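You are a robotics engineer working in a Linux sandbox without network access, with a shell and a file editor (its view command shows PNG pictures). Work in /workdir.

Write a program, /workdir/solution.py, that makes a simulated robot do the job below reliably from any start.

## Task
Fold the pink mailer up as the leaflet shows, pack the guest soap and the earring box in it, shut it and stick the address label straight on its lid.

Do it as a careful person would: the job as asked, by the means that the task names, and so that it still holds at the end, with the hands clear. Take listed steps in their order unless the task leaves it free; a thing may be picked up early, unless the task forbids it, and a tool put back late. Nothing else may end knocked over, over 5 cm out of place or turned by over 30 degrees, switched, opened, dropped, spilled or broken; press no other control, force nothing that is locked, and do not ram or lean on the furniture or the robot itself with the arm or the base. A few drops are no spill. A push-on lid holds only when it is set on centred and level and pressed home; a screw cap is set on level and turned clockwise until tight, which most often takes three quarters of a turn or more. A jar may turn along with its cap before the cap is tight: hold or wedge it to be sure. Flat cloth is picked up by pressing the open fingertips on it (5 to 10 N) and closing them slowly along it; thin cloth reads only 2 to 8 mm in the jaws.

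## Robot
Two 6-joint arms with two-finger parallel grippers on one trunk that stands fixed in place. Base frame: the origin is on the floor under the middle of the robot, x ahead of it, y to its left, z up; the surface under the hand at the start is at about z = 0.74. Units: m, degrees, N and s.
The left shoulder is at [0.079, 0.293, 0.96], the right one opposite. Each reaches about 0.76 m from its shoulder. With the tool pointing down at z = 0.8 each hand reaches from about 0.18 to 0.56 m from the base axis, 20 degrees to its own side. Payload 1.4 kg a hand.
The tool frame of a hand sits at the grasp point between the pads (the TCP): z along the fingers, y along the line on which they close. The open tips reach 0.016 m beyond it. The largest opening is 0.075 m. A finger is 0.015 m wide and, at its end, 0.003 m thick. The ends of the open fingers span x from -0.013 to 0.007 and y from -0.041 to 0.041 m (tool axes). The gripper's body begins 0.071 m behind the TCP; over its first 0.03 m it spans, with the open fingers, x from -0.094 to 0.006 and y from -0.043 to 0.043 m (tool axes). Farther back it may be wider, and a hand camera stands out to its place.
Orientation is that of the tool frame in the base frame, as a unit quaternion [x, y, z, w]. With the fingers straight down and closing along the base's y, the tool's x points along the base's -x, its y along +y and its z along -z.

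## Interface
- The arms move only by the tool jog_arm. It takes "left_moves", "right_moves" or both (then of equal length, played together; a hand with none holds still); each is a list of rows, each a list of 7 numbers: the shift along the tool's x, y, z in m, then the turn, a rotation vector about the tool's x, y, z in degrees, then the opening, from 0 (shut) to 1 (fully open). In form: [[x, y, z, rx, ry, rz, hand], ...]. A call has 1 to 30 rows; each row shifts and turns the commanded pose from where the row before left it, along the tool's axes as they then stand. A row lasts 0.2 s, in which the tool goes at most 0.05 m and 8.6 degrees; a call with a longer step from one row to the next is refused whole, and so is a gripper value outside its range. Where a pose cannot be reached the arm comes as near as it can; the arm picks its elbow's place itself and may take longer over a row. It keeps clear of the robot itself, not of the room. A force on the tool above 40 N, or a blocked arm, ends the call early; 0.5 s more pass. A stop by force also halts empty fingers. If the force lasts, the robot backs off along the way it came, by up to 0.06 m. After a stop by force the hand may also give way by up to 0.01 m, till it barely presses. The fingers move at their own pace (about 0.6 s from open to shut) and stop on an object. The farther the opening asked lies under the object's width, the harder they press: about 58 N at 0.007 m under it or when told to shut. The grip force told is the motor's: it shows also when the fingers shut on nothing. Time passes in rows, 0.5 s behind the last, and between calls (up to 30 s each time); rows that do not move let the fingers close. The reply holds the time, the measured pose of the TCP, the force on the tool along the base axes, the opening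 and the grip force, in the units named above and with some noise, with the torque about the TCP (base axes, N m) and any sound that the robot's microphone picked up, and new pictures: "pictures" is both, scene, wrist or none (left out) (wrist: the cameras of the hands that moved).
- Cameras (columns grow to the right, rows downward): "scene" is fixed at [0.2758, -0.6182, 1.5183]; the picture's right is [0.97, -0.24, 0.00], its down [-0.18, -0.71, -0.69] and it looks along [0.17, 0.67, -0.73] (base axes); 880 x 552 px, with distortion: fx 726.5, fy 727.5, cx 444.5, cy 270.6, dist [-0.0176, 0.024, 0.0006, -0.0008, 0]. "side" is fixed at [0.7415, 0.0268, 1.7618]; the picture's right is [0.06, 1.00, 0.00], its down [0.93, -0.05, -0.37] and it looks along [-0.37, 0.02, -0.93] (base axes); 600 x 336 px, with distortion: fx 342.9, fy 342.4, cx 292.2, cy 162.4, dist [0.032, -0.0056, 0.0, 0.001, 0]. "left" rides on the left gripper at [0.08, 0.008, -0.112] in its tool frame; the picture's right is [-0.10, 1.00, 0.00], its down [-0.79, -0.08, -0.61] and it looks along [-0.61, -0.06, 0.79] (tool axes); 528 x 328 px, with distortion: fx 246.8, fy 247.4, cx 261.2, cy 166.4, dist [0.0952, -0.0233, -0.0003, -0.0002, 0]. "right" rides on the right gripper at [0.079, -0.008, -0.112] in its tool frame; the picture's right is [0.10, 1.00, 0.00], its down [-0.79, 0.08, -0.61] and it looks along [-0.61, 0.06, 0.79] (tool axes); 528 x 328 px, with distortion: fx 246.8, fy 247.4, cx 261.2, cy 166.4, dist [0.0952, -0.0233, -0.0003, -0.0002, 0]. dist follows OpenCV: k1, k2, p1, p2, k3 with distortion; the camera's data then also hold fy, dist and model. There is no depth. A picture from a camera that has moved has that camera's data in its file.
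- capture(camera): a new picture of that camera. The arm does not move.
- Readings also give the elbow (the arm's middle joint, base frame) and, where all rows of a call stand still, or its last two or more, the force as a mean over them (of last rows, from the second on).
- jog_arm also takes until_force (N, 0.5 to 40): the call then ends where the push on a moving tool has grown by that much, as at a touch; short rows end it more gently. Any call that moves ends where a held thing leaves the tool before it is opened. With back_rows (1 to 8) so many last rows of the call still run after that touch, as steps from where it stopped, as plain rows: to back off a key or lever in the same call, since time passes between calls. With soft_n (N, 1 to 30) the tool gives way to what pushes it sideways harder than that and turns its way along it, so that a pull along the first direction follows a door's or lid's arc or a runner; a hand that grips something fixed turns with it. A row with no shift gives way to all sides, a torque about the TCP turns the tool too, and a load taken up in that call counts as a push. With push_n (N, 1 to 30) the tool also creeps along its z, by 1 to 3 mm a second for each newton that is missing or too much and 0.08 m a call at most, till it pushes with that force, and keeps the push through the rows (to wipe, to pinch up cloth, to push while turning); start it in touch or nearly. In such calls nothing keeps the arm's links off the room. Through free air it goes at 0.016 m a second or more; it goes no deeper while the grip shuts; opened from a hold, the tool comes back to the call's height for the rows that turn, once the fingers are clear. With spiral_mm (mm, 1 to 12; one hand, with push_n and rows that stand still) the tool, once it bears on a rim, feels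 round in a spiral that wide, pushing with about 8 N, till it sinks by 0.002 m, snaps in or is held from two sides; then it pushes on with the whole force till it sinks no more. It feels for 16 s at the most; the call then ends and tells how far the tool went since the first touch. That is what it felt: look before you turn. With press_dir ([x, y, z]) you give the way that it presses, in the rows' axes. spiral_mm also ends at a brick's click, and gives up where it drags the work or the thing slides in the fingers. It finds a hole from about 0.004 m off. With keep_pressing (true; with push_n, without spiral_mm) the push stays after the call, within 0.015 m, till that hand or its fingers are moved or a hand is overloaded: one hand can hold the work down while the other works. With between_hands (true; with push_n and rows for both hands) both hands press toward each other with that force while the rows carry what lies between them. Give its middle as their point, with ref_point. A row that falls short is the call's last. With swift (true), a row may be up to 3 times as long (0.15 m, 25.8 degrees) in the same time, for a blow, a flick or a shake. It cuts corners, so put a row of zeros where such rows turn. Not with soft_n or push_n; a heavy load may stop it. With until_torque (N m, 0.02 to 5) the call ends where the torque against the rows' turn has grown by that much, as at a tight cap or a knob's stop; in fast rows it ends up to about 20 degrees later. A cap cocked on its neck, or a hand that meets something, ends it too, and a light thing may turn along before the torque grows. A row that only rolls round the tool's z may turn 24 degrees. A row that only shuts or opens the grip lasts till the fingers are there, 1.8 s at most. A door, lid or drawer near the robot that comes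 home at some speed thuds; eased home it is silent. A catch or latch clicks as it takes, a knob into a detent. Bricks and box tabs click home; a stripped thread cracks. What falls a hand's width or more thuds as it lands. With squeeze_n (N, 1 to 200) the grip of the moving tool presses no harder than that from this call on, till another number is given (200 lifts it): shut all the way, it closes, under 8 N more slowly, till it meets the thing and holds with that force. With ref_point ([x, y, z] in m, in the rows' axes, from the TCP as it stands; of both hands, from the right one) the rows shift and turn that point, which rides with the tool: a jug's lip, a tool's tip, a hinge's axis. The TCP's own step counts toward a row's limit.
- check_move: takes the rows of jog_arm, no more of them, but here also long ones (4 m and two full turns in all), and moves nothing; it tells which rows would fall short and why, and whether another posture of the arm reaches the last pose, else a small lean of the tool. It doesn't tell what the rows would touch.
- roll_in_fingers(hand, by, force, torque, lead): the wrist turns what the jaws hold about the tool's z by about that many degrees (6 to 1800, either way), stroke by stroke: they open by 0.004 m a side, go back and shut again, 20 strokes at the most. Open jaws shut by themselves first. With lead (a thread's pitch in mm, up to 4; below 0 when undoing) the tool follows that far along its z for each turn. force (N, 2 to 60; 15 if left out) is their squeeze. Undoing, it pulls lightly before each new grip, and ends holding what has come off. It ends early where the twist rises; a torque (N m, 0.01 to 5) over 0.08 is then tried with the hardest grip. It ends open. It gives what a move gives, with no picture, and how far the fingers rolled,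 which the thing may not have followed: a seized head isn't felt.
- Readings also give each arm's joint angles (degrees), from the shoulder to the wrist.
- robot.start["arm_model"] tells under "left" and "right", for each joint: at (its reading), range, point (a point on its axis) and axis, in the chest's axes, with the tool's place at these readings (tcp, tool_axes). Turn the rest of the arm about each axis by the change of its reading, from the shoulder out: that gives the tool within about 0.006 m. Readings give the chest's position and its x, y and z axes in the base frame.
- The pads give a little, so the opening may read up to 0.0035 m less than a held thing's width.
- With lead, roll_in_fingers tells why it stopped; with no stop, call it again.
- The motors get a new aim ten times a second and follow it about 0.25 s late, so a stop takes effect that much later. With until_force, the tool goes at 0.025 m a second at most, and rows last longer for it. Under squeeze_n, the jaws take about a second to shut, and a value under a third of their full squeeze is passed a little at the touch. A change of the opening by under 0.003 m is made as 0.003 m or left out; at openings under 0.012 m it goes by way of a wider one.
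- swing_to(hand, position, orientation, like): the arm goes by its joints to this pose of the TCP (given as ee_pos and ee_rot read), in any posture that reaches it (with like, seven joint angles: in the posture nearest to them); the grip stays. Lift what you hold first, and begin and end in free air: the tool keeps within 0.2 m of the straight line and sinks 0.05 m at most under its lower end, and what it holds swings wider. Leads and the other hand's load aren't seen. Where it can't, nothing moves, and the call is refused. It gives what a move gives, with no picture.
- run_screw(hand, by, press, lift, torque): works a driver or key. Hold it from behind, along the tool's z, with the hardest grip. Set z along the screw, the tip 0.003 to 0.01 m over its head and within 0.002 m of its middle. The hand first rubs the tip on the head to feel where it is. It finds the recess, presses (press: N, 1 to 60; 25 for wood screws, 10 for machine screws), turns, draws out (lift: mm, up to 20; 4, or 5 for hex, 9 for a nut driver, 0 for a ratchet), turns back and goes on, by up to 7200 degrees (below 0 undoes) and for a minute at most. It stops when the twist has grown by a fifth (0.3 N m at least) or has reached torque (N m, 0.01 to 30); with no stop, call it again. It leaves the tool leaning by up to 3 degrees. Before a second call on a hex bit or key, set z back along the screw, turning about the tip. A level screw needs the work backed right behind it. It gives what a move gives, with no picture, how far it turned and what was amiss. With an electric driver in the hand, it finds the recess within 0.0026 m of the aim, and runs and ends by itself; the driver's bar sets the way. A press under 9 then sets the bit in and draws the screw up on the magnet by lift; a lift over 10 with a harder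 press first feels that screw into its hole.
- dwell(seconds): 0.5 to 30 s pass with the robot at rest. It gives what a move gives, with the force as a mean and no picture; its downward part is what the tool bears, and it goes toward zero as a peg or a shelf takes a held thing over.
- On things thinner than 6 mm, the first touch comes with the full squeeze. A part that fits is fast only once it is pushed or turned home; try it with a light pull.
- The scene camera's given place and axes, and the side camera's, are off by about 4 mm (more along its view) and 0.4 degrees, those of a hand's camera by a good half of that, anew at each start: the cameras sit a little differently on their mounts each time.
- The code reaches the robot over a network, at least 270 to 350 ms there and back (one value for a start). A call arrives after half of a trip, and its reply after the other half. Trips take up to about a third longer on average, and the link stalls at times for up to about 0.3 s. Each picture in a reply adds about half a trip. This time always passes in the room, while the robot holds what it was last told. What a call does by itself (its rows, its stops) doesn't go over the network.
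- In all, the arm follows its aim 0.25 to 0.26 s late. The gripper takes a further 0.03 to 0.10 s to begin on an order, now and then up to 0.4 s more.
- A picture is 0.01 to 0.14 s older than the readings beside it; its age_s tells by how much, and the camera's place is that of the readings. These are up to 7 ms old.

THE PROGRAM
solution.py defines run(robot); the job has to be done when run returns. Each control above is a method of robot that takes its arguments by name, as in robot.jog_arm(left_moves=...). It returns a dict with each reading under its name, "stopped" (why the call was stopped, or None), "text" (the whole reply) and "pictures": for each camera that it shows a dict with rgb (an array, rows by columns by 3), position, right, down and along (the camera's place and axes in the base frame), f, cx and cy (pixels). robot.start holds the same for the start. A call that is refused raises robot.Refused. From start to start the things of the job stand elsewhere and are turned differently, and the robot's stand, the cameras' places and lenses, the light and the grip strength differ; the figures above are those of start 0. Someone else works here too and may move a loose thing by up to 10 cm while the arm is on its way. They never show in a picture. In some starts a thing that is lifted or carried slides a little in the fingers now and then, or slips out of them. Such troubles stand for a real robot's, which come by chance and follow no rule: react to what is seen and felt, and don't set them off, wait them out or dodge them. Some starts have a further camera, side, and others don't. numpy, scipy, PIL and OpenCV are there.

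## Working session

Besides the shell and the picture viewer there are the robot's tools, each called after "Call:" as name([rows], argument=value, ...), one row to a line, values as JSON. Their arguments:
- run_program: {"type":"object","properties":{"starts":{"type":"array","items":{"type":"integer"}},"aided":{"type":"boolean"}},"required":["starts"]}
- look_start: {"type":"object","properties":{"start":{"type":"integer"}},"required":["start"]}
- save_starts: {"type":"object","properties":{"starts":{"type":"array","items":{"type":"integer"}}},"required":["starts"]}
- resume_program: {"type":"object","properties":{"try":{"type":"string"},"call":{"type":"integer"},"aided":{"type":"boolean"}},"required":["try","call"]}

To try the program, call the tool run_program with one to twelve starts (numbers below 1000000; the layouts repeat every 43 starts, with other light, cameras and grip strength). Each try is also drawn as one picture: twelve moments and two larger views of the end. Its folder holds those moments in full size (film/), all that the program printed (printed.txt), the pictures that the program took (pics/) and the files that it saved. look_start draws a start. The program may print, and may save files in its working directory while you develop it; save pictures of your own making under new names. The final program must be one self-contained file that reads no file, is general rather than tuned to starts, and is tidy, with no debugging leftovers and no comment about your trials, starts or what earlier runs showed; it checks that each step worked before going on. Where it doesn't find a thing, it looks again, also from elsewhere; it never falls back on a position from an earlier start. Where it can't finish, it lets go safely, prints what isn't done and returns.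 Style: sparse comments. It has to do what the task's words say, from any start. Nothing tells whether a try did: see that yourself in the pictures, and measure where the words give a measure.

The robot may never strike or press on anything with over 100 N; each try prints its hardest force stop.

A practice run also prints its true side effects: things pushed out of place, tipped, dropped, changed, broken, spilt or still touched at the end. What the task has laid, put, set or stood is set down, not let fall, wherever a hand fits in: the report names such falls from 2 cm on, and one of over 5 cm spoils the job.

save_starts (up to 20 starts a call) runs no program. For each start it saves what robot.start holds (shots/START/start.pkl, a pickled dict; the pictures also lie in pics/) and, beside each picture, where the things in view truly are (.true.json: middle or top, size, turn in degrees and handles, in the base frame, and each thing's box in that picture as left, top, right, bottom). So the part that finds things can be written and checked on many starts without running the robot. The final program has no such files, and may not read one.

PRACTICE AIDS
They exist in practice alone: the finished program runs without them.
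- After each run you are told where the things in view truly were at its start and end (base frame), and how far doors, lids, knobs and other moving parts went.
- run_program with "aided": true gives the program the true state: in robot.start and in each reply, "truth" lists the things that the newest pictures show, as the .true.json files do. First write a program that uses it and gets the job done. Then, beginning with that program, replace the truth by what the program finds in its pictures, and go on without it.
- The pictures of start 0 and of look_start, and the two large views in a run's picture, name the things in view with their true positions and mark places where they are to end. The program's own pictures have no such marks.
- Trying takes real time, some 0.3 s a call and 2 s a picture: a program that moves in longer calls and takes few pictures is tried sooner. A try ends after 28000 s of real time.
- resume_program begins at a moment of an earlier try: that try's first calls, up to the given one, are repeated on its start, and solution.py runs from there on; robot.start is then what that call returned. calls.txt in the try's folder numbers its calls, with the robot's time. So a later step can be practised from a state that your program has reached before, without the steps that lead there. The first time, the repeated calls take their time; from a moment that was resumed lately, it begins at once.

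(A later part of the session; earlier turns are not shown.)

```bash
cd /workdir && cat dev/core.py
```

```text
import itertools
import re

import cv2
import numpy as np
from scipy.ndimage import grey_erosion, map_coordinates
from scipy.spatial.transform import Rotation

# Lengths are in mm and angles in degrees. The mailer's frame has its origin on the table under
# the middle of the base, X to the right and Y toward the lid.
HANDS = ("left", "right")
OTHER = {"left": "right", "right": "left"}
SIDE = {"left": -1, "right": 1}
TABLE = 740.0
X, Y, Z = np.eye(3)
OPEN = 75.0
CARD = 3.0


class Trouble(Exception):
    pass


class Unreachable(Trouble):
    pass


class Blocked(Trouble):
    pass


def vec(*v):
    return np.array(v, float)


def unit(v):
    return np.asarray(v, float) / np.linalg.norm(v)


def sin(a):
    return np.sin(np.radians(a))


def cos(a):
    return np.cos(np.radians(a))


def wrap(a, period=360.0):
    return (a + period / 2) % period - period / 2


def rot(v):
    return cv2.Rodrigues(np.radians(np.asarray(v, float)))[0]


def rotvec(R):
    return np.degrees(cv2.Rodrigues(R)[0].ravel())


def pose(p=(0, 0, 0), R=None):
    T = np.eye(4)
    T[:3, 3] = p
    if R is not None:
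        T[:3, :3] = R
    return T


def inv(T):
    return pose(-T[:3, :3].T @ T[:3, 3], T[:3, :3].T)


def at(T, P):
    return np.asarray(P, float) @ T[:3, :3].T + T[:3, 3]


def about(point, v):
    R = rot(v)
    return pose(point - R @ point, R)


def nudge(x):
    return pose(x[:3], rot(x[3:]))


def offset(T):
    return np.r_[T[:3, 3], rotvec(T[:3, :3])]


def blend(A, B, s):
    R = A[:3, :3] @ rot(s * rotvec(A[:3, :3].T @ B[:3, :3]))
    return pose(A[:3, 3] + s * (B[:3, 3] - A[:3, 3]), R)


def flat_pose(x, y, yaw):
    return pose((x, y, TABLE), rot((0, 0, yaw)))


def yaw_of(T):
    return np.degrees(np.arctan2(T[1, 0], T[0, 0]))


def carried(T):
    """Turns a small shift and turn in T's frame into the same motion in T's parent frame."""
    R = T[:3, :3]
    A = np.zeros((6, 6))
    A[:3, :3] = A[3:, 3:] = R
    A[:3, 3:] = np.cross(T[:3, 3], R.T).T * np.pi / 180
    return A


# ---------------------------------------------------------------- the blank

def make_panels():
    def mirrored(half):
        return half + [(-x, y) for x, y in half[::-1] if x]

    def strip(a, b, ya, yb):
        return [(a, -ya), (b, -yb), (b, yb), (a, ya)]

    panels = {
        "base": (None, None, None, strip(-93.3, 93.3, 51.5, 51.5)),
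        "front": ("base", (0, -51.5), -X, mirrored(
            [(0, -102), (7, -105), (10, -112), (90, -112), (90, -51.5)])),
        "back": ("base", (0, 51.5), X, mirrored([(90, 51.5), (90, 112.4)])),
        "lid": ("back", (0, 112.4), X, mirrored([(82.1, 112.4), (82.1, 212.1)])),
        "tuck": ("lid", (0, 212.1), X, mirrored([(79, 212.1), (79, 250), (74, 262), (62, 267)])),
    }
    ear = [(90, 54), (135, 54), (139, 58), (139, 94), (114, 109), (90, 110)]
    wing = [(82.1, 113), (100, 118), (120, 133), (135, 158), (135, 188), (82.1, 205)]
    for hand, s in SIDE.items():
        for name, parent, x, shape in (
                ("front ear", "front", 90, [(a, -b) for a, b in ear[::-1]]),
                ("back ear", "back", 90, ear),
                ("wing", "lid", 82.1, wing),
                ("wall", "base", 93.3, strip(93.3, 154.3, 52, 52)),
                ("top", hand + " wall", 154.3, strip(154.3, 161.1, 50, 50)),
                ("inner", hand + " top", 161.1, strip(161.1, 221, 48, 46))):
            panels[f"{hand} {name}"] = (parent, (s * x, 0), -s * Y, [(s * a, b) for a, b in shape[::s]])
    return panels


PANELS = make_panels()


def panel_poses(angles):
    T = {}
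    for name, (parent, point, axis, _) in PANELS.items():
        if parent is None:
            T[name] = np.eye(4)
        else:
            T[name] = T[parent] @ about(vec(*point, CARD / 2), axis * angles.get(name, 0.0))
    return T


def panel_rim(shape, step=4.0, trim=3.0):
    P = np.c_[shape, np.full(len(shape), CARD)]
    rim = []
    for a, b in zip(P, np.roll(P, -1, 0)):
        t = unit(b - a)
        rim += [(a + t * s, t, np.cross(t, Z)) for s in np.arange(trim, np.linalg.norm(b - a) - trim + 1, step)]
    return np.array(rim)


def blank_outline():
    shapes = [np.array(panel[3], np.float32) for panel in PANELS.values()]
    rim, owner = [], []
    for name, panel in PANELS.items():
        for point in panel_rim(panel[3]):
            if all(cv2.pointPolygonTest(s, tuple((point[0] + 5 * point[2])[:2]), False) < 0 for s in shapes):
                rim.append(point)
                owner.append(name)
    return np.array(rim), np.array(owner)


OUTLINE, OWNER = blank_outline()

# Silhouette of an open finger (tool frame): its outer edge, then the far edge of its inner face.
FINGER_EDGES = ([(7, 55.3, -38), (7, 49.3, -24), (7, 43.9, -10), (7, 41.7, 4), (7, 40.5, 10)],
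                [(-7.8, 37.5, 12), (-18.2, 37.5, 0), (-27, 37.5, -14), (-37.5, 37.5, -30)])
FINGER_END = (5.4, 38.7, 16)
TIP = vec(-1, 0, 16)


# ---------------------------------------------------------------- pictures

class View:
    def __init__(self, picture):
        self.rgb = np.ascontiguousarray(picture["rgb"])
        axes = np.stack([picture["right"], picture["down"], picture["along"]], 1)
        self.T = pose(1000 * np.asarray(picture["position"]), Rotation.from_matrix(axes).as_matrix())
        self.focal = vec(picture["f"], picture.get("fy", picture["f"]))
        self.centre = vec(picture["cx"], picture["cy"])
        self.dist = list(picture.get("dist", [0.0] * 5))
        self.log = np.log(cv2.GaussianBlur(self.rgb.astype(np.float32), (0, 0), 0.7) + 12)
        self.light = self.log.mean(2)
        self.pink = self.log[..., 2] - self.log[..., 1]
        self.red = self.log[..., 0] - self.log[..., 1]
        self.dark = np.percentile(self.light, 80) - 0.65

    def colour(self, kind):
        """A picture that is above zero where it shows that kind of thing."""
        if kind == "card":
            return np.minimum(self.pink + 0.1, self.red - 0.13)
        if kind == "paper":
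            return np.minimum(self.pink + 0.16, self.red + 0.15)
        if kind == "label":
            return np.minimum(self.pink + 0.14, 0.11 - abs(self.red))
        if kind == "earring box":
            return -0.2 - self.red
        wood = self.pink[::4, ::4][(self.pink[::4, ::4] < -0.17) & (self.light[::4, ::4] > self.dark)]
        return np.clip(np.median(np.r_[wood, -0.3]), -0.38, -0.24) - 0.13 - self.pink

    def pixels(self, P):
        """Projects points given in the camera's frame."""
        z = np.maximum(P[..., 2], 1e-3)
        x, y = P[..., 0] / z, P[..., 1] / z
        k1, k2, p1, p2, k3 = self.dist
        r2 = np.minimum(x * x + y * y, 2.2)
        g = 1 + r2 * (k1 + r2 * (k2 + r2 * k3))
        u = np.stack([x * g + 2 * p1 * x * y + p2 * (r2 + 2 * x * x),
                      y * g + 2 * p2 * x * y + p1 * (r2 + 2 * y * y)], -1)
        return np.clip(u * self.focal + self.centre, -1e4, 1e4)

    def project(self, P):
        return self.pixels(at(inv(self.T), P))

    def sample(self, image, u):
        return map_coordinates(image, [u[..., 1], u[..., 0]], order=1, cval=np.nan)

    def from_above(self, image, grid):
        u = self.project(grid).astype(np.float32)
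        return cv2.remap(image, u[..., 0], u[..., 1], cv2.INTER_LINEAR, borderValue=(np.nan,) * 4)

    def edges(self, T, rim, reach, fingers=False):
        """Seeks the edge across each rim point (place, tangent, outward). T leads to the camera's frame."""
        Q = at(T, rim[:, 0])
        u = self.pixels(Q)
        n = (self.pixels(at(T, rim[:, 0] + rim[:, 1])) - u)[:, ::-1] * (1, -1)
        n *= np.sign(((self.pixels(at(T, rim[:, 0] + rim[:, 2])) - u) * n).sum(1))[:, None]
        n /= np.linalg.norm(n, axis=1)[:, None] + 1e-9
        s = np.arange(-reach - 2, reach + 2.01, 0.5)
        line = u[:, None] + n[:, None] * s[:, None]
        light = self.sample(self.light, line)
        if fingers:
            level = np.exp(light)
            drop = (level[:, 8:] - level[:, :-8]) / 250 * (light[:, :-8] < self.dark)
        else:
            pink = self.sample(self.pink, line)
            drop = (pink[:, :-8] - pink[:, 8:]) * (np.minimum(light[:, :-8], light[:, 8:]) > self.dark)
        drop = np.nan_to_num(drop)
        peak = drop.max(1)
        near = abs(np.arange(drop.shape[1]) - drop.argmax(1)[:, None]) < 7
        w = np.clip(drop - 0.6 * peak[:, None], 0, None) * near
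        miss = w @ s[4:-4] / (w.sum(1) + 1e-9)
        slope = np.stack([((self.pixels(at(nudge(e * 0.05), Q)) - u) * n).sum(1) / 0.05 for e in np.eye(6)], 1)
        return miss, slope, (peak > 0.17) & (abs(miss) < reach - 0.6)

    def fit(self, T, rim, reaches, spread, fingers=False):
        """Refines T. Returns it, its information matrix in the camera's frame and the points that agree."""
        prior = np.diag(1 / np.asarray(spread, float) ** 2) if np.ndim(spread) == 1 else spread
        T0 = T
        for reach in reaches:
            miss, slope, found = self.edges(T, rim, reach, fingers)
            gone = offset(T @ inv(T0))
            x = np.zeros(6)
            for _ in range(6):
                w = found / (1 + ((miss - slope @ x) / max(reach / 5, 0.5)) ** 2) / max(reach / 4, 1) ** 2
                info = slope.T @ (slope * w[:, None])
                x = np.linalg.solve(info + prior, slope.T @ (w * miss) - prior @ gone)
            T = nudge(x) @ T
        return T, info, found & (abs(miss - slope @ x) < 1.2)


def finger_rim():
    rim = []
    for edge, outward in zip(FINGER_EDGES, (Y, -Y)):
        edge = np.array(edge, float)
        for a, b in zip(edge[:-1], edge[1:]):
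            rim += [(a + s * (b - a), unit(b - a), outward) for s in (0.2, 0.5, 0.8)]
    rim = np.array(rim + [(FINGER_END, Y, Z)] * 3)
    return np.concatenate([rim, rim * (1, -1, 1)])


FINGERS = finger_rim()


# ---------------------------------------------------------------- arms

class Arm:
    JOINTS = [0, 1, 3, 4, 5, 6]
    STIFFNESS = vec(270, 400, 300, 17, 14, 9)

    def __init__(self, model, chest):
        pick = lambda key: np.array(model[key], float)[self.JOINTS]
        self.home, self.limits = pick("at"), pick("range")
        self.points = at(chest, 1000 * pick("point"))
        self.axes = np.array([chest[:3, :3] @ unit(a) for a in pick("axis")])
        axes = Rotation.from_matrix(np.array(model["tool_axes"]).T).as_matrix()
        self.tool = chest @ pose(1000 * np.array(model["tcp"]), axes)
        self.error = np.zeros(6)
        self.mount = np.eye(4)

    def chain(self, q):
        T, points, axes = np.eye(4), [], []
        for p, a, turn in zip(self.points, self.axes, q - self.home):
            points.append(at(T, p))
            axes.append(T[:3, :3] @ a)
            T = T @ about(p, a * turn)
        return T @ self.tool, np.array(points), np.array(axes)

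    def forward(self, q):
        return self.chain(q)[0]

    def guess(self, T):
        wrist = at(T, (-43, 0, -167))[:2] - self.points[0, :2]
        heading = np.degrees(np.arctan2(wrist[1], wrist[0]))
        roll = wrap(np.degrees(np.arctan2(-T[1, 0], -T[0, 0])) - heading)
        sense = np.sign(self.axes[0, 2])
        return vec(sense * heading, 35, 80, 50, 90, -sense * np.clip(roll, -110, 110))

    def solve(self, T, near=None):
        for q in ([] if near is None else [near]) + [self.guess(T)]:
            for _ in range(30):
                C, points, axes = self.chain(q)
                e = np.r_[T[:3, 3] - C[:3, 3], 3 * rotvec(T[:3, :3] @ C[:3, :3].T)]
                if e @ e < 0.003:
                    return q
                J = np.c_[np.radians(np.cross(axes, C[:3, 3] - points)), 3 * axes].T
                dq = np.linalg.solve(J.T @ J + 0.002 * np.eye(6), J.T @ e)
                q = np.clip(q + dq * min(1, 25 / abs(dq).max()), self.limits[:, 0] - 6, self.limits[:, 1] + 6)
        raise Unreachable("a pose is out of reach")

    def joints_for(self, T, near=None, margin=0.5):
        """The joint readings at which the tool truly is at T."""
        q = self.solve(T, near) - self.error
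        if (q < self.limits[:, 0] + margin).any() or (q > self.limits[:, 1] - margin).any():
            raise Unreachable("a pose lies beyond a joint's range")
        return q

    def room(self, q):
        """How far the wrist, the gripper and its camera stay from the robot's own base."""
        T, points, _ = self.chain(q)
        parts = np.r_[points[3:], at(T, [(88, 0, -124), (-72, 24, -93), (-72, -24, -93)])]
        beyond = np.maximum(parts[:, [0, 2]] - (180, 863), 0)
        return (np.linalg.norm(beyond, axis=1) - (38, 36, 33, 20, 24, 24)).min()

    def hull(self, q):
        """Balls (centres, radii) that cover the hand and the forearm."""
        T, points, _ = self.chain(q)
        hand = np.array([(-1, 0, 12, 6), (-12, 0, -20, 18), (-18, 0, -55, 28), (-55, 0, -60, 24), (88, 0, -124, 20),
                         (40, 0, -124, 10), (-43, 0, -120, 33), *((x, y, -93, 24) for x in (-16, -72) for y in (-24, 24))])
        links = [a + s * (b - a) for a, b in zip(points[2:], points[3:]) for s in (0.25, 0.5, 0.75, 1)]
        return np.r_[at(T, hand[:, :3]), links], np.r_[hand[:, 3], [37] * len(links)]

    def strain(self, q, force, tip, moment):
        """How far the soft joints' aim has to lead for the tool's tip to exert that force and moment."""
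        T, points, axes = self.chain(q + self.error)
        return np.degrees((np.cross(axes, at(T, tip) - points) @ force / 1000 + axes @ moment) / self.STIFFNESS)

    def truly(self, q, reading):
        return self.forward(q + self.error) @ inv(self.forward(q)) @ reading


class Calibration:
    """Finds each arm's joint errors and camera seat from its pictures of the blank and of its own fingers."""

    def __init__(self, arms):
        self.arms = arms
        self.seat = {h: (np.diag([1 / 2.3 ** 2] * 3 + [1 / 0.3 ** 2] * 3), np.zeros(6)) for h in HANDS}
        self.sights, self.places, self.priors = [], [], []

    def new_place(self, M, spread):
        self.places.append(M)
        self.priors.append((M, 1 / np.asarray(spread, float) ** 2))

    def add_fingers(self, hand, view, reading):
        T0 = inv(view.T) @ reading
        T, info, good = view.fit(T0, FINGERS, (9, 5, 3), [2.3] * 3 + [0.3] * 3, fingers=True)
        if good.sum() > 20:
            H, b = self.seat[hand]
            self.seat[hand] = (H + info / 8, b + info / 8 @ offset(T0 @ inv(T)))

    def add(self, hand, q, given, T, info):
        floor = carried(pose((0, 0, 130)))
        floor = floor @ np.diag([0.6 ** 2] * 3 + [0.2 ** 2] * 3) @ floor.T
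        weight = np.linalg.inv(np.linalg.inv(info / 6 + 1e-6 * np.eye(6)) + floor)
        self.sights.append((hand, q, given, T, weight, len(self.places) - 1))

    def solve(self):
        size = 25 + 3 * len(self.places)
        for turn_no in range(4):
            H, b = np.zeros((size, size)), np.zeros(size)
            for k, hand in enumerate(HANDS):
                arm, (seat, pull) = self.arms[hand], self.seat[hand]
                joints, mount = slice(12 * k, 12 * k + 6), slice(12 * k + 6, 12 * k + 12)
                H[joints, joints] = np.diag(1 / vec(1, 2, 2.5, 3, 3, 3) ** 2)
                b[joints] = -H[joints, joints] @ arm.error
                H[mount, mount] = seat
                b[mount] = pull - seat @ offset(arm.mount)
            H[24, 24] = 1 / 1.5 ** 2
            b[24] = (TABLE - self.places[0][2, 3]) * H[24, 24]
            for i, (M, (M0, weight)) in enumerate(zip(self.places, self.priors)):
                place = slice(25 + 3 * i, 28 + 3 * i)
                H[place, place] = np.diag(weight)
                b[place] = weight * offset(inv(M) @ M0)[[0, 1, 5]]
            self.misfit = []
            for hand, q, given, T, weight, i in self.sights:
                arm, k = self.arms[hand], HANDS.index(hand)
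                C = arm.truly(q, given) @ arm.mount
                _, points, axes = arm.chain(q + arm.error)
                local = carried(inv(C))
                J = np.zeros((6, size))
                J[:, 12 * k:12 * k + 6] = local @ np.c_[np.radians(np.cross(points, axes)), axes].T
                J[:, 12 * k + 6:12 * k + 12] = np.eye(6)
                J[:, [25 + 3 * i, 26 + 3 * i, 27 + 3 * i, 24]] = -carried(inv(C) @ self.places[i])[:, [0, 1, 5, 2]]
                e = offset(inv(C) @ self.places[i] @ inv(T))
                self.misfit.append(e @ weight @ e)
                if turn_no > 1:
                    weight = weight / (1 + self.misfit[-1] / 25)
                H += J.T @ weight @ J
                b += J.T @ weight @ e
            x = np.linalg.solve(H, b)
            for k, hand in enumerate(HANDS):
                self.arms[hand].error = self.arms[hand].error + x[12 * k:12 * k + 6]
                self.arms[hand].mount = self.arms[hand].mount @ nudge(x[12 * k + 6:12 * k + 12])
            for i, (dx, dy, turn) in enumerate(x[25:].reshape(-1, 3)):
                self.places[i] = self.places[i] @ nudge(vec(dx, dy, x[24], 0, 0, turn))
        self.covariance = np.linalg.inv(H)
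        return self.places[-1]


def table_grid(centre, half, cell, height):
    x = np.arange(-half, half + cell / 2, cell)
    gx, gy = np.meshgrid(centre[0] + x, centre[1] + x)
    return np.stack([gx, gy, np.full_like(gx, TABLE + height)], -1)


def rectangle(x, y):
    return [(-x, -y), (x, -y), (x, y), (-x, y)]


def evidence(view, kind, grid):
    """Per cell of the grid: +1 on that colour, -1 on anything else that is lit, 0 where hidden or unseen."""
    image = np.where(view.light > view.dark, np.where(view.colour(kind) > 0, 1, -1), 0).astype(np.float32)
    return np.nan_to_num(view.from_above(image, grid))


def match(seen, grid, shapes, yaws, border=20):
    """The best score and pose of the shapes on a map of evidence."""
    cell = grid[0, 1, 0] - grid[0, 0, 0]
    half = int((max(np.linalg.norm(shape, axis=1).max() for shape in shapes) + border) / cell) + 1
    padded = np.pad(seen, half).astype(np.float32)
    best = (-np.inf,)
    for yaw in yaws:
        mask = np.zeros((2 * half + 1,) * 2, np.uint8)
        R = rot((0, 0, yaw))[:2, :2]
        for shape in shapes:
            cv2.fillPoly(mask, [np.round(16 * (np.array(shape) @ R.T / cell + half)).astype(np.int32)], 1, shift=4)
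        ring = cv2.dilate(mask, np.ones((int(2 * border / cell) | 1,) * 2, np.uint8))
        score = cv2.matchTemplate(padded, 2.0 * mask.astype(np.float32) - ring, cv2.TM_CCORR) / ring.sum()
        j, i = np.unravel_index(score.argmax(), score.shape)
        if score[j, i] > best[0]:
            best = (score[j, i], flat_pose(*grid[j, i, :2], yaw))
    return best


def match_blank(view, grid, yaws):
    return match(evidence(view, "card", grid), grid, [panel[3] for panel in PANELS.values()], yaws)


# ---------------------------------------------------------------- moving

def facing(point, body):
    """Tool axes with the fingers along point and the gripper's body, opposite its camera, toward body."""
    z = unit(point)
    x = unit(z * (z @ body) - body)
    return np.c_[x, np.cross(z, x), z]


def leaning(*tilts):
    """The fingers' direction: down, tilted by each (direction, angle)."""
    return unit(sum((np.asarray(d) * sin(a) / cos(a) for d, a in tilts), -Z))


def finger_tip(R, side, gap, x=-1.0):
    """The end of the inner face of the finger that lies toward side."""
    return vec(x, np.sign(R[:, 1] @ side) * gap / 2, 16)


def placed(M, p, R, tip=TIP):
    return M @ pose(np.asarray(p, float) - R @ tip, R)


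class Rig:
    def __init__(self, robot):
        self.robot = robot
        self.reply = robot.start
        axes = Rotation.from_matrix(np.array(self.reply["chest axes"]).T).as_matrix()
        chest = pose(1000 * np.array(self.reply["chest position"]), axes)
        self.arms = {h: Arm(self.reply["arm_model"][h], chest) for h in HANDS}
        self.aim = {h: self.reading(h) for h in HANDS}
        self.gap = {h: OPEN for h in HANDS}
        self.adrift = set()
        self.clicks = 0

    def reading(self, hand):
        return pose(1000 * np.array(self.reply[hand + "_ee_pos"]),
                    Rotation.from_quat(self.reply[hand + "_ee_rot"]).as_matrix())

    def joints(self, hand):
        return np.array(self.reply[hand + "_joint angles"], float)[Arm.JOINTS]

    def width(self, hand):
        return 1000 * self.reply[hand + "_width"]

    def tool(self, hand):
        return self.arms[hand].truly(self.joints(hand), self.reading(hand))

    def command(self, hand, T, force=(0, 0, 0), tip=TIP, moment=(0, 0, 0)):
        arm = self.arms[hand]
        q = arm.joints_for(T, self.joints(hand))
        lead = arm.strain(q, force, tip, moment)
        while abs(lead).max() > 0.5 and arm.room(q + lead) < 3:
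            lead *= 0.85
        return arm.forward(q + lead)

    def reaches(self, hand, *poses, room=5):
        arm = self.arms[hand]
        try:
            for T in poses:
                q = arm.joints_for(T, margin=3)
                arm.solve(pose(8 * unit(T[:3, 3] - arm.points[1])) @ T, q)
                if arm.room(q) < room:
                    return False
        except Unreachable:
            return False
        return True

    def balls(self, hand, T):
        return self.arms[hand].hull(self.arms[hand].joints_for(T))

    def apart(self, left, right):
        """The clearance between the arms with their tools at these poses."""
        (a, ra), (b, rb) = self.balls("left", left), self.balls("right", right)
        return (np.linalg.norm(a[:, None] - b, axis=2) - ra[:, None] - rb).min()

    def eased(self, hand, T, most=40):
        """T, with the fingers leaning away from or toward the shoulder as far as is needed to reach it."""
        tip = at(T, TIP)
        outward = unit((tip - self.arms[hand].points[0]) * (1, 1, 0))
        for lean in sorted(range(-most, most + 1, 4), key=lambda a: abs(a - 1)):
            leant = about(tip, np.cross(outward, Z) * lean) @ T
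            if self.reaches(hand, leant):
                return leant
        raise Unreachable("a place is out of reach")

    def play(self, paths, gaps=None, rest=0, pictures="none", **options):
        """Runs rows of commanded poses. Returns False if a held thing left the fingers on the way."""
        gaps = gaps or {}
        paths = {h: list(paths.get(h) or [self.aim[h]]) for h in HANDS if h in paths or h in gaps}
        count = max(len(p) for p in [*paths.values(), *map(np.atleast_1d, gaps.values())]) + rest
        pad = lambda items: list(items) + [items[-1]] * (count - len(items))
        paths = {h: pad(p) for h, p in paths.items()}
        gaps = {h: pad(np.atleast_1d(gaps.get(h, self.gap[h]))) for h in paths}
        done, kept = 0, True
        while done < count:
            part, rows = {}, {}
            for h, path in paths.items():
                part[h] = [self.aim[h]]
                for T in path[done:done + 30]:
                    d = offset(inv(part[h][-1]) @ T)
                    share = min(1, 49 / (np.linalg.norm(d[:3]) + 1e-9), 8.5 / (np.linalg.norm(d[3:]) + 1e-9))
                    part[h].append(part[h][-1] @ nudge(share * d))
                steps = [offset(inv(a) @ b) / (1000, 1000, 1000, 1, 1, 1) for a, b in zip(part[h], part[h][1:])]
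                rows[h + "_moves"] = [[*map(float, s), float(np.clip(g / OPEN, 0, 1))]
                                      for s, g in zip(steps, gaps[h][done:])]
            row = min(count - done, 30)
            self.reply = self.robot.jog_arm(**rows, pictures=pictures if done + row == count else "none", **options)
            self.clicks += "click" in str(self.reply.get("heard", ""))
            why = self.reply["stopped"] or "".join(str(v) for k, v in self.reply.items() if "out of reach" in k)
            named = re.search(r"row (\d+)", why)
            row = min(row, int(named.group(1))) if named else row
            done += row
            for h in paths:
                self.gap[h] = gaps[h][done - 1]
                self.aim[h] = self.reading(h) if why else part[h][row]
            if why:
                self.adrift |= set(HANDS)
                kept = False
                if "left the tool" not in why:
                    raise Blocked(why)
        return kept

    def settle(self):
        """After a stop the commanded pose is known only roughly; a swing in free air sets it anew."""
        for hand in sorted(self.adrift):
            T = self.aim[hand]
            try:
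                self.reply = self.robot.swing_to(
                    hand=hand, position=list(T[:3, 3] / 1000), like=list(self.reply[hand + "_joint angles"]),
                    orientation=list(Rotation.from_matrix(T[:3, :3]).as_quat()))
            except self.robot.Refused:
                continue
            self.adrift.discard(hand)

    def line(self, hand, commands, step=35.0, turn=8.0, start=None):
        path, last = [], self.aim[hand] if start is None else start
        for T in commands:
            d = offset(inv(last) @ T)
            n = max(1, int(np.ceil(max(np.linalg.norm(d[:3]) / step, np.linalg.norm(d[3:]) / turn) - 1e-6)))
            path += [blend(last, T, (i + 1) / n) for i in range(n)]
            last = T
        return path

    def route(self, hand, poses, step=35.0, turn=8.0, start=None):
        return self.line(hand, [self.command(hand, T) for T in poses], step, turn, start)

    def move(self, hand, poses, gap=None, step=35.0, **options):
        return self.play({hand: self.route(hand, poses, step)}, None if gap is None else {hand: gap}, **options)

    def swing(self, hand, T, start=None):
        """Rows to T on which the tool goes straight and the wrist rolls the way that its range allows."""
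        arm = self.arms[hand]
        start = self.aim[hand] if start is None else start
        a, b = arm.solve(start, self.joints(hand)), arm.joints_for(T)
        end = arm.forward(b)
        for n in range(1, 80):
            d = offset(inv(start) @ end)
            if n < max(np.linalg.norm(d[:3]) / 45, np.linalg.norm(d[3:]) / 8.3):
                continue
            path = [start] + [arm.forward(a + (b - a) * (i + 1) / n) for i in range(n)]
            for i, P in enumerate(path[1:]):
                P[2, 3] = max(P[2, 3], start[2, 3] + (end[2, 3] - start[2, 3]) * (i + 1) / n - 3)
            steps = np.array([offset(inv(p) @ q) for p, q in zip(path, path[1:])])
            if np.linalg.norm(steps[:, :3], axis=1).max() < 48 and np.linalg.norm(steps[:, 3:], axis=1).max() < 8.5:
                return path[1:]
        raise Unreachable("no way to a pose")

    def rise(self, hand, height, step=30.0):
        lack = height - at(self.tool(hand), TIP)[2]
        return self.route(hand, [self.eased(hand, pose(Z * lack) @ self.tool(hand))], step) if lack > 8 else []

    def cross(self, hand, T, height, step=30.0, start=None):
        """Rows across at a clear height and down to T."""
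        above = self.eased(hand, pose(Z * max(0, height - at(T, TIP)[2])) @ T)
        path = self.swing(hand, above, start)
        return path if np.allclose(above, T) else path + self.route(hand, [T], step, start=path[-1])

    def view(self, camera):
        picture = self.reply.get("pictures", {}).get(camera)
        return View(picture if picture is not None else self.robot.capture(camera=camera)["pictures"][camera])

    def look(self, camera):
        """A picture with its camera's true place."""
        view = self.view(camera)
        if camera in HANDS:
            view.T = self.camera(camera, view)
        return view

    def camera(self, hand, view):
        return self.arms[hand].truly(self.joints(hand), view.T) @ self.arms[hand].mount
```

```bash
cd /workdir && sed -n 1,470p dev/job.py
```

```text
from core import *

FEEDER, LID = 75.0, 64.0
PACK_LEAN = 32
# Width between the jaws, length, and place (X) in the mailer.
THINGS = {"guest soap": (45, 70, -33), "earring box": (50, 50, 31)}


def dotted(*corners):
    return panel_rim(list(corners), 15, 0)[:, 0]


LABEL_PLACE = pose(20 * X)
BOX_RIM = dotted(*rectangle(95, 53))

# For each part of the work: where the blank or a low part of a hand comes, the least x that leaves
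# the hands room before the robot's base, and the mailer's turn.
CREASING = np.r_[OUTLINE[::3, 0], dotted((135, -120), (280, -110), (297, -20), (285, 40), (205, 115), (135, 128))], 345, 0
ROLLING = dotted((135, -160), (262, -160), (262, -15), (245, 25), (222, 54), (135, 54)), 390, 0
CLOSING = dotted((93, -52), (240, 30), (235, 70), (200, 88), (93, 88)), 395, -5


def flat_rim(angles):
    T = panel_poses(angles)
    return OUTLINE[[T[name][2, 2] > 0.9999 for name in OWNER]]


class Stroke:
    """Rows for one hand, laid out in the mailer's frame as the path of one fingertip."""

    def __init__(self, rig, hand, R, side=(0, 0, 0), gap=0.0, frame=None):
        self.rig, self.hand, self.frame = rig, hand, frame
        self.finger = np.sign(np.round(R[:, 1] @ side, 3))
        self.p, self.R, self.gap, self.force = None, R, gap, np.zeros(3)
        self.path, self.gaps, self.forces = [], [], []
        self.floor, self.moment = 0.0, np.zeros(3)

    @property
    def M(self):
        return self.rig.M if self.frame is None else self.frame

    def tip(self, R, gap):
        return vec(np.clip(-1 - 30 * R[2, 0], -5, 4.5), self.finger * gap / 2, 16)

    def pose(self, p, R, gap):
        return placed(self.M, p + self.floor * Z, R, self.tip(R, gap))

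    def add(self, rows):
        self.path += rows
        self.gaps += [self.gap] * len(rows)
        self.forces += [self.force] * len(rows)
        return self

    def arrive(self, p, height=90, step=25.0):
        gap, self.gap, self.p = self.gap, self.rig.gap[self.hand], np.asarray(p, float)
        self.add(self.rig.rise(self.hand, TABLE + height, step))
        self.gap = gap
        start = self.path[-1] if self.path else None
        return self.add(self.rig.cross(self.hand, self.pose(p, self.R, gap), TABLE + height, step, start))

    def to(self, p=None, R=None, gap=None, force=(0, 0, 0), step=12.0, rows=1, moment=(0, 0, 0)):
        p = self.p if p is None else np.asarray(p, float)
        R, gap = self.R if R is None else R, self.gap if gap is None else gap
        p0, R0, gap0, force0, moment0, turn = self.p, self.R, self.gap, self.force, self.moment, rotvec(R @ self.R.T)
        sizes = np.linalg.norm(p - p0) / step, np.linalg.norm(turn) / 7, abs(gap - gap0) / 20, rows
        arm = self.rig.arms[self.hand]
        bend = arm.joints_for(self.pose(p, R, gap)) - arm.joints_for(self.pose(p0, R0, gap0))
        count = int(np.ceil(max(*sizes, abs(bend[:4]).max() / max(4, step / 3)) - 1e-6))
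        for s in np.arange(1, count + 1) / count:
            self.p, self.R = p0 + s * (p - p0), rot(s * turn) @ R0
            self.gap, self.force = gap0 + s * (gap - gap0), force0 + s * (force - force0)
            self.moment, axes = moment0 + s * (moment - moment0), self.M[:3, :3]
            T = self.rig.command(self.hand, self.pose(self.p, self.R, self.gap),
                                 axes @ self.force, self.tip(self.R, self.gap), axes @ self.moment)
            self.add(self.rig.line(self.hand, [T], 45, 8.4, self.path[-1] if self.path else None))
        return self

    def reached(self):
        return at(inv(self.M) @ self.rig.tool(self.hand), self.tip(self.R, self.gap)) - self.floor * Z

    def touched(self, height):
        """Takes heights from here on from the surface that the fingertip presses on."""
        error = self.reached()[2] - height
        self.floor, self.p = self.floor + error, self.p - error * Z

    def stay(self):
        """Goes on from where the fingertip now is."""
        self.p = self.reached() * (1, 1, 0) + self.p * Z

    def rebase(self, turned=False):
        self.R = self.M[:3, :3].T @ self.rig.tool(self.hand)[:3, :3] if turned else self.R
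        self.p = self.reached()
        return self

    def by(self, d, **how):
        return self.to(self.p + d, **how)

    def wait(self, rows):
        return self.to(force=self.force, rows=rows, moment=self.moment)


class Crease:
    """A crease of the flat blank, and the upright plane in which its flap is folded."""

    def __init__(self, origin, inward, length):
        self.origin, self.inward, self.length = vec(*origin, 0), inward, length

    def point(self, u, z):
        return self.origin + u * self.inward + z * Z

    def along(self, angle):
        return Z * sin(angle) - self.inward * cos(angle)

    def arc(self, angle, radius):
        return self.origin + Z * CARD / 2 + radius * self.along(angle)

    def tilted(self, R, tilt):
        return rot(np.cross(self.inward, Z) * tilt) @ R


def upright(body, lean):
    return facing(leaning((body, lean)), body)


def label_tab(R):
    """Where on the label's free edge a hand with these axes pinches it: at the corner toward its own bulk."""
    return vec(-32 * np.sign(R[0, 2] + 0.8 * R[0, 0]), -22, 0) + 3 * unit(R[:, 2] * (1, 1, 0))


def label_way(R, height):
    """The fingertips at the label's edge, drawn back from it, and lifted clear."""
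    p, back = label_tab(R) + (height - 10 * R[2, 2]) * Z, -unit(R[:, 2] * (1, 1, 0))
    return p, p + 32 * back, p + 45 * back + 40 * Z, p + 45 * Z


class Job(Rig):
    def __init__(self, robot):
        super().__init__(robot)
        self.calibration = Calibration(self.arms)
        self.angles = {}
        self.M = None

    def find_blank(self):
        view = self.view("scene")
        grid = table_grid((430, 0), 400, 8, CARD)
        _, M = match_blank(view, grid, range(0, 360, 6))
        T, _, _ = view.fit(inv(view.T) @ M, OUTLINE, (12, 7, 4, 3), [30] * 3 + [2] * 3)
        M = view.T @ T
        ray = M[:3, 3] - view.T[:3, 3]
        self.M = flat_pose(*(M[:3, 3] + ray * (TABLE - M[2, 3]) / ray[2] / 2)[:2], yaw_of(M))
        self.calibration.new_place(self.M, (7, 7, 0.6))

    def sight(self, hand, rough=False):
        """Adds a hand's picture of the flat parts of the blank to the calibration."""
        view = self.view(hand)
        given = view.T
        if self.width(hand) > OPEN - 1:
            self.calibration.add_fingers(hand, view, self.reading(hand))
        view.T, M, rim = self.camera(hand, view), self.M, flat_rim(self.angles)
        if rough:
            grid = table_grid(M[:2, 3], 330, 5, CARD)
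            _, M = match_blank(view, grid, yaw_of(M) + np.arange(-12, 13, 3))
        reaches = (22, 14, 8, 5, 3, 3) if rough else (12, 7, 4, 3)
        T, info, good = view.fit(inv(view.T) @ M, rim, reaches, [25] * 3 + [5] * 3)
        if good.sum() > 40:
            self.calibration.add(hand, self.joints(hand), given, T, info)

    def calibrate(self):
        centre = flat_pose(np.clip(self.M[0, 3], 380, 500), np.clip(self.M[1, 3], -70, 70), -90)
        for k, (p, lean, body) in enumerate((
                ((170, -40, 170), [], (-0.8, 0.6)),
                ((175, 40, 110), [(-X, 15)], (-1, -0.4)),
                ((120, -110, 110), [(-X, 30)], (0, 1)),
                ((175, -20, 100), [(Y, 30)], (-1, 0.1)))):
            paths = {}
            for h, s in SIDE.items():
                flip = vec(s, 1, 1)
                R = facing(leaning(*lean) * flip, vec(*body, 0) * flip)
                paths[h] = self.cross(h, self.eased(h, placed(centre, p * flip, R)), TABLE + 100)
            self.play(paths, rest=1, pictures="wrist")
            for h in HANDS:
                self.sight(h, rough=k == 0)
            self.M = self.calibration.solve()

    def locate(self):
        pass

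    def run(self, *strokes, **options):
        paths = {s.hand: s.path for s in strokes}
        gaps = {s.hand: [self.gap[s.hand]] + s.gaps for s in strokes}
        for s in strokes:
            s.path, s.gaps, s.forces = [], [], []
        return self.play(paths, gaps, **options)

    def here(self, hand):
        """A stroke that begins where the hand is."""
        T = inv(self.M) @ self.tool(hand)
        stroke = Stroke(self, hand, T[:3, :3], gap=self.gap[hand])
        stroke.p = stroke.reached()
        return stroke

    def pin(self, hand, p, force=9, height=100, lean=25, tilt=8, heading=0, above=14):
        """Shut fingers, leaning away from the other hand, that press on the card."""
        inward = -SIDE[hand] * X
        R = facing(leaning((inward, lean), (Y, tilt)), inward * cos(heading) + Y * sin(heading))
        p = vec(*p, CARD)[:3]
        high = pose(Z * above) @ placed(self.M, p, R)
        R = self.M[:3, :3].T @ self.eased(hand, high)[:3, :3]
        stroke = Stroke(self, hand, R).arrive(p + (above - CARD) * Z, height)
        return stroke.to(p, step=6).to(force=-Z * force, rows=2)

    def aside(self, hand, height=120):
        s, square = SIDE[hand], inv(self.M) @ flat_pose(*self.M[:2, 3], -90)
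        T = self.eased(hand, placed(self.M @ square, (s * 210, -40, 140), upright(unit((-s, 1, 0)), 10)))
        return Stroke(self, hand, self.M[:3, :3].T @ T[:3, :3], gap=OPEN).arrive(at(square, (s * 210, -40, 140)), height)

    def clear(self):
        holding = {hand: self.width(hand) + 22 for hand in HANDS if self.gap[hand] < self.width(hand) - 1.5}
        if holding:
            self.play({}, holding, rest=2)
        strokes = [self.aside(hand) for hand in HANDS]
        self.run(*(stroke.wait(1) for stroke in strokes), pictures="wrist")
        for hand in HANDS:
            drift = offset(inv(self.aim[hand]) @ self.reading(hand))
            if np.linalg.norm(drift[:3]) > 9 or np.linalg.norm(drift[3:]) > 3:
                self.aim[hand] = self.reading(hand)
                self.adrift.add(hand)
        self.settle()
        self.locate()

    def stance(self, hand, crease, body, lean, *keys):
        """Tool axes for work on a crease: leaning along it no more than it takes to reach the keys (u, z, tilt)."""
        for lean in range(lean, 40, 3):
            R = upright(body, lean)
            if self.reaches(hand, *(placed(self.M, crease.point(u, z), crease.tilted(R, tilt)) for u, z, tilt in keys)):
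                return R
        raise Unreachable("a flap is out of reach")

    def catch(self, hand, crease, R, pin, push=6):
        """Sets one fingertip on the table and lets it slide up against a flat flap's cut edge."""
        length = crease.length
        stroke = Stroke(self, hand, crease.tilted(R, 4), -crease.inward, OPEN)
        stroke.arrive(crease.point(-length - 6, 10), 70).to(crease.point(-length - 6, -2), force=-7 * Z, step=5)
        self.run(stroke.wait(1))
        stroke.touched(0)
        stroke.to(crease.point(-length, 0), force=push * crease.inward - 7 * Z, rows=2)
        stroke.to(force=push * crease.inward - Z, rows=5)
        self.brace(pin, stroke)
        return stroke

    def brace(self, pin, stroke, share=0.6):
        """Lets the pinning hand lean against the stroke's push, row by row."""
        for force in stroke.forces[len(pin.path):]:
            pin.to(force=pin.force * Z - share * force * (1, 1, 0), rows=1, step=200)

    def carry(self, stroke, pin, crease, R, keys):
        """Takes a flap through the keys: angle, radius less its length, tilt, opening, thrust along it, push across it."""
        for angle, short, tilt, gap, thrust, push in keys:
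            force = push * crease.along(angle + 90) - thrust * crease.along(angle)
            stroke.to(crease.arc(angle, crease.length - short) - Z, crease.tilted(R, tilt), gap, force, step=18)
        self.brace(pin, stroke)

    def let_up(self, stroke, pin, crease, start=155):
        for angle in range(start, 60, -20):
            stroke.to(crease.arc(angle, crease.length - 8), step=20)
        stroke.to(crease.arc(70, crease.length + 25), step=20)
        self.brace(pin, stroke)
        self.run(stroke, pin, pictures="wrist")

    def fold_back_ear(self, hand, thrust=10):
        s = SIDE[hand]
        crease = Crease((s * 90, 76), -s * X, 49)
        R = self.stance(hand, crease, Y, 3, (30, 50, 0), (60, 5, 20))
        pin = self.pin(OTHER[hand], (-s * 46, 82), 20, lean=30)
        self.run(pin, self.aside(hand), pictures="wrist")
        self.locate()
        pin.stay()
        if self.angles.get(hand + " back ear", 0) < 12:
            stroke = self.catch(hand, crease, R, pin)
            self.carry(stroke, pin, crease, R, [(angle, 0, 4, OPEN, share * thrust, 1)
                                                for angle, share in ((8, 0.8), (20, 1), (35, 1), (50, 0.8))])
            self.carry(stroke, pin, crease, R, ((68, 0, 6, 55, 5, 2), (88, 4, 12, 35, 3, 2)))
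        else:
            stroke = Stroke(self, hand, crease.tilted(R, 20), -crease.inward, 35).arrive(crease.point(-58, 4), 70)
            self.carry(stroke, pin, crease, R, [(angle, short, 20, 35, 0, 1) for angle, short in ((4, 4), (20, 7), (45, 10), (68, 10), (88, 10))])
        self.run(stroke, pin, pictures="wrist")
        self.carry(stroke, pin, crease, R, [(angle, 10, 20, 25, 0, push) for angle, push in ((108, 2), (130, 3), (150, 3), (171, 7))])
        self.run(stroke, pin, pictures="wrist")
        self.let_up(stroke, pin, crease)

    def crease_back(self, hand):
        """Bends the back wall up once, so that the base rocks off the table when that wall is pressed down."""
        stroke, lean = self.take_back_ear(hand, 0, (34, 31), 0)
        self.haul(stroke, self.work)
        turn = 62 - lean
        self.turn_back(stroke, turn)
        self.run(stroke, pictures="wrist")
        self.turn_back(stroke, -0.55 * turn, 3)
        self.run(stroke.to(gap=36).wait(1).by(vec(0, -15, 55), step=25), pictures="wrist")

    def scoop(self, hand, crease, R, u, z, tilt=29):
        """Slides one open finger down past a raised edge at (u, z) and in under it."""
        slope = sin(tilt) / cos(tilt)
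        stroke = Stroke(self, hand, crease.tilted(R, tilt), -crease.inward, OPEN)
        stroke.arrive(crease.point(u - 12 - 10 * slope, z + 10), 125)
        stroke.to(crease.point(u - 9 + (z - 8) * slope, 8), step=15)
        return stroke.to(crease.point(u + 3 + (z - 8) * slope, 8))

    def fold_front(self, hand):
        """Gets a finger under the front wall while the base is rocked up, then folds the wall right over."""
        s = SIDE[hand]
        crease, R = Crease((s * 40, -51.5), Y, 60.5), upright(-s * X, 26)
        on_base = lambda: self.pin(OTHER[hand], (-s * 30, 21), 22, 50, lean=33, tilt=-4, heading=35, above=26)
        raised = self.angles["front"] > 25
        pin = on_base() if raised else self.pin(OTHER[hand], (-s * 25, 84), 12, lean=32, tilt=-4, heading=30, above=28)
        self.run(pin, self.aside(hand), pictures="wrist")
        self.locate()
        pin.stay()
        _, y, z = at(self.rocked(not raised) @ self.in_panel("front"), (0, -112, 0))
        stroke = self.scoop(hand, crease, R, y + 51.5, min(z, 60))
        self.run(stroke, pictures="wrist")
        if not raised:
            pin = on_base()
            self.run(pin, pictures="wrist")
            self.locate()
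            pin.stay()
        self.carry(stroke, pin, crease, R, (
            (34, 16, 28, OPEN, 0, 4), (56, 14, 28, 65, 0, 5), (76, 14, 24, 50, 0, 6),
            (94, 13, 21, 38, 0, 6), (112, 13, 21, 30, 0, 6)))
        self.run(stroke, pin, pictures="wrist")
        self.locate()
        if self.angles["front"] < 75:
            raise Trouble("the front wall did not come up")
        pin.stay()
        self.carry(stroke, pin, crease, R, [(angle, 10, 21, 25, 0, push) for angle, push in ((134, 7), (148, 10), (158, 18))])
        self.run(stroke.wait(1), pin, pictures="wrist")
        self.press_front(stroke, pin, crease)
        self.let_up(stroke, pin, crease, 135)

    def press_front(self, stroke, pin, crease):
        """The pinning hand helps to press the front wall flat, so that it springs back to about upright."""
        s, home = SIDE[pin.hand], pin.p
        pin.to(rows=2).by(Z * 42, step=21).to((s * 38, -7, 43), step=20).to((s * 38, -7, 24), force=-4 * Z)
        self.run(pin, stroke.to(force=-20 * Z, rows=2))
        pin.to((s * 38, -6, 10), force=-21 * Z, rows=4).wait(1)
        stroke.to(crease.arc(173, 52), force=-21 * Z, rows=4).wait(1)
        self.run(pin, stroke, pictures="wrist")
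        pin.to((s * 38, -7, 43), step=14).to(home + Z * 42, step=20).to(home + 8 * Z, step=18).to(home, force=-20 * Z, rows=3)
        self.run(pin, stroke.to(crease.arc(160, 51), force=-16 * Z, rows=2))

    def rocked(self, pinned=True):
        """The base's pose while the back wall is pinned flat."""
        return about(vec(0, 51.5, CARD / 2), -X * self.angles["back"] * pinned)

    def crease_side(self, hand):
        """Gets a finger under the end of a side flap while the base is rocked up, and bends the flap up."""
        s = SIDE[hand]
        self.run(self.pin(OTHER[hand], (-s * 30, 84), 14, 110, lean=18, tilt=-3, heading=10, above=30), self.aside(hand), pictures="wrist")
        self.locate()
        base, flap = self.rocked(), Crease((s * 93.3, -30), -s * X, 128)
        _, y, z = at(base, flap.origin)
        crease = Crease((s * 93.3, y), -s * X, 128)
        R = self.stance(hand, crease, Y, 3, (-130, 8, 29))
        stroke = self.scoop(hand, crease, R, -128, z + 128 * sin(self.angles[hand + " wall"]))
        for angle, radius in ((2, 112), (14, 110), (28, 110), (42, 110), (55, 110), (67, 110), (78, 110)):
            stroke.to(at(base, flap.arc(angle, radius)), force=1.5 * flap.along(angle + 90), step=22)
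        self.run(stroke, pictures="wrist")
        self.run(stroke.to(at(base, flap.arc(56, 116)), step=25).to(at(base, flap.arc(46, 160)), step=22), pictures="wrist")

    def fold_front_ear(self, hand):
        s = SIDE[hand]
        self.run(self.pin(OTHER[hand], (-s * 48, 20), 20, lean=27, above=22), self.aside(hand), pictures="wrist")
        self.locate()
        lean = max(0.0, 58 * cos(self.angles.get("front", 88)))
        key = lambda x, y, z, tilt, gap: ((s * x, y, z), rot(X * tilt) @ upright(-s * X, 28), gap)
        way = [key(126, -82 - lean, 16, 12, 0), key(134, -56, 16, 18, 0), key(130, -36, 17, 18, 0),
               key(118, -22, 22, 14, 42 + lean), key(97, -16, 26, 6, 42 + lean / 2), key(75, -22, 28, 0, 35),
               key(62, -34, 28, 0, 22)]
        stroke = Stroke(self, hand, way[0][1], Y).arrive(way[0][0])
        for k in way[1:]:
            stroke.to(*k)
        self.run(stroke.to(*key(58, -48, 28, 0, 4)).wait(1), pictures="wrist")
        for p, R, gap in way[:2:-1]:
            stroke.to(p, R, gap + 3, step=18)
        self.run(stroke.by(Z * 65, step=30), pictures="wrist")

    def take_back_ear(self, hand, angle, spot, lean):
        """Pinches a back ear at a spot (along the wall, off the wall) while the back wall stands at that angle."""
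        p = at(panel_poses({"back": angle})["back"], (SIDE[hand] * 88.5, 51.5 + spot[0], spot[1]))
        while lean < 20 and not self.reaches(hand, placed(self.M, p + 40 * Z, upright(Y, lean))):
            lean += 2
        stroke = Stroke(self, hand, upright(Y, lean), gap=36).arrive(p, 115)
        self.run(stroke.to(gap=0).wait(1), squeeze_n=200, pictures="wrist")
        return stroke, lean

    def astray(self, goal, shift, turn):
        d = inv(self.M) @ goal
        return np.linalg.norm(d[:2, 3]) > shift or abs(yaw_of(d)) > turn

    def haul(self, stroke, goal, force=2):
        """Slides the mailer to the goal by what the stroke's fingers hold."""
        for _ in range(2):
            if self.astray(goal, 10, 3):
                T, p, R = inv(self.M) @ goal, stroke.p, stroke.R
                self.run(stroke.to(at(T, p), T[:3, :3] @ R, force=-force * Z, step=14).wait(1), pictures="wrist")
                self.M, stroke.p, stroke.R = goal, p, R
                self.locate()
                stroke.rebase(True)

    def square(self):
        hand = "right" if self.angles["right back ear"] > 70 else "left"
        stroke, _ = self.take_back_ear(hand, self.angles["back"], (34, 31), 0)
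        self.haul(stroke, self.work)
        self.run(stroke.to(gap=36).wait(1).by(vec(0, -10, 55), step=25))

    def turn_back(self, stroke, by, steps=10, force=3):
        T = about(vec(0, 51.5, CARD / 2), X * by / steps)
        for _ in range(steps):
            stroke.to(at(T, stroke.p), T[:3, :3] @ stroke.R, force=-force * Z)

    def trim_back(self, stroke):
        """Leaves the lid leaning back a little, so that its wings stay clear of the side flaps."""
        for _ in range(4):
            lack = 87 - self.angles["back"] - max(self.angles["lid"], 0) / 2
            if abs(lack) < 1.7:
                return
            self.turn_back(stroke, np.clip(1.2 * lack, -8, 15), 2, 14)
            self.run(stroke.wait(1), pictures="wrist")
            self.locate()

    def raise_back(self, hand):
        """Turns the back wall up by its ears, hand over hand; this hand ends holding it down."""
        first, lean = self.take_back_ear(OTHER[hand], 0, (34, 31), 0)
        self.haul(first, self.work)
        angle = 56 - lean
        self.turn_back(first, angle)
        self.run(first, pictures="wrist")
        self.locate()
        second, _ = self.take_back_ear(hand, angle, (38, 27), 4)
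        self.run(first.to(gap=36).wait(1).by(vec(0, -12, 50), step=25), pictures="wrist")
        self.turn_back(second, 91 - angle)
        self.run(second.to(force=-14 * Z, rows=2), self.aside(OTHER[hand]), pictures="wrist")
        self.locate()
        if self.angles["back"] < 84:
            self.turn_back(second, min(20, 93 - self.angles["back"]))
            self.run(second.to(force=-16 * Z, rows=2), pictures="wrist")
            self.locate()
        self.haul(second.rebase(), self.place_for(*ROLLING), 7)
        self.run(second.rebase().to(force=-16 * Z, rows=2).wait(1), pictures="wrist")
        self.locate()
        return second

    def roll_side(self, hand):
        """Scoops a side flap up and turns its inner wall over the ears, down into the box."""
        s = SIDE[hand]
        crease, R = Crease((s * 93.3, 18), -s * X, 61), upright(Y, 48)
        low, self.clicks = max(self.angles[hand + " wall"] - 9, 4), 0
        stroke = Stroke(self, hand, crease.tilted(R, 42), crease.inward).arrive(crease.arc(low, 146), 125)
        self.run(stroke.to(crease.arc(low, 112)), pictures="wrist")
        for angle, radius, gap in ((25, 110, 0), (40, 110, 0), (54, 108, 10), (68, 103, 30), (82, 98, 50), (94, 95, 62)):
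            if angle > low:
                stroke.to(crease.arc(angle, radius), gap=gap, step=16)
        self.run(stroke.to(crease.point(24, 92), gap=70).to(crease.point(40, 78), crease.tilted(R, 40), 70), pictures="wrist")
        for u, z, tilt, gap in ((50, 57, 24, 63), (49, 36, 10, 56), (40, 25, 2, 46), (29, 22, 0, 35)):
            stroke.to(crease.point(u, z), crease.tilted(R, tilt), gap)
        self.run(stroke, pictures="wrist", squeeze_n=200)
        self.run(stroke.to(crease.point(21, 21) - 4 * Y, upright(Y, 44), 25, rows=2).wait(1), pictures="wrist")
        stroke.p, stroke.finger = stroke.p + s * X * stroke.gap / 2, 0
        return stroke
```

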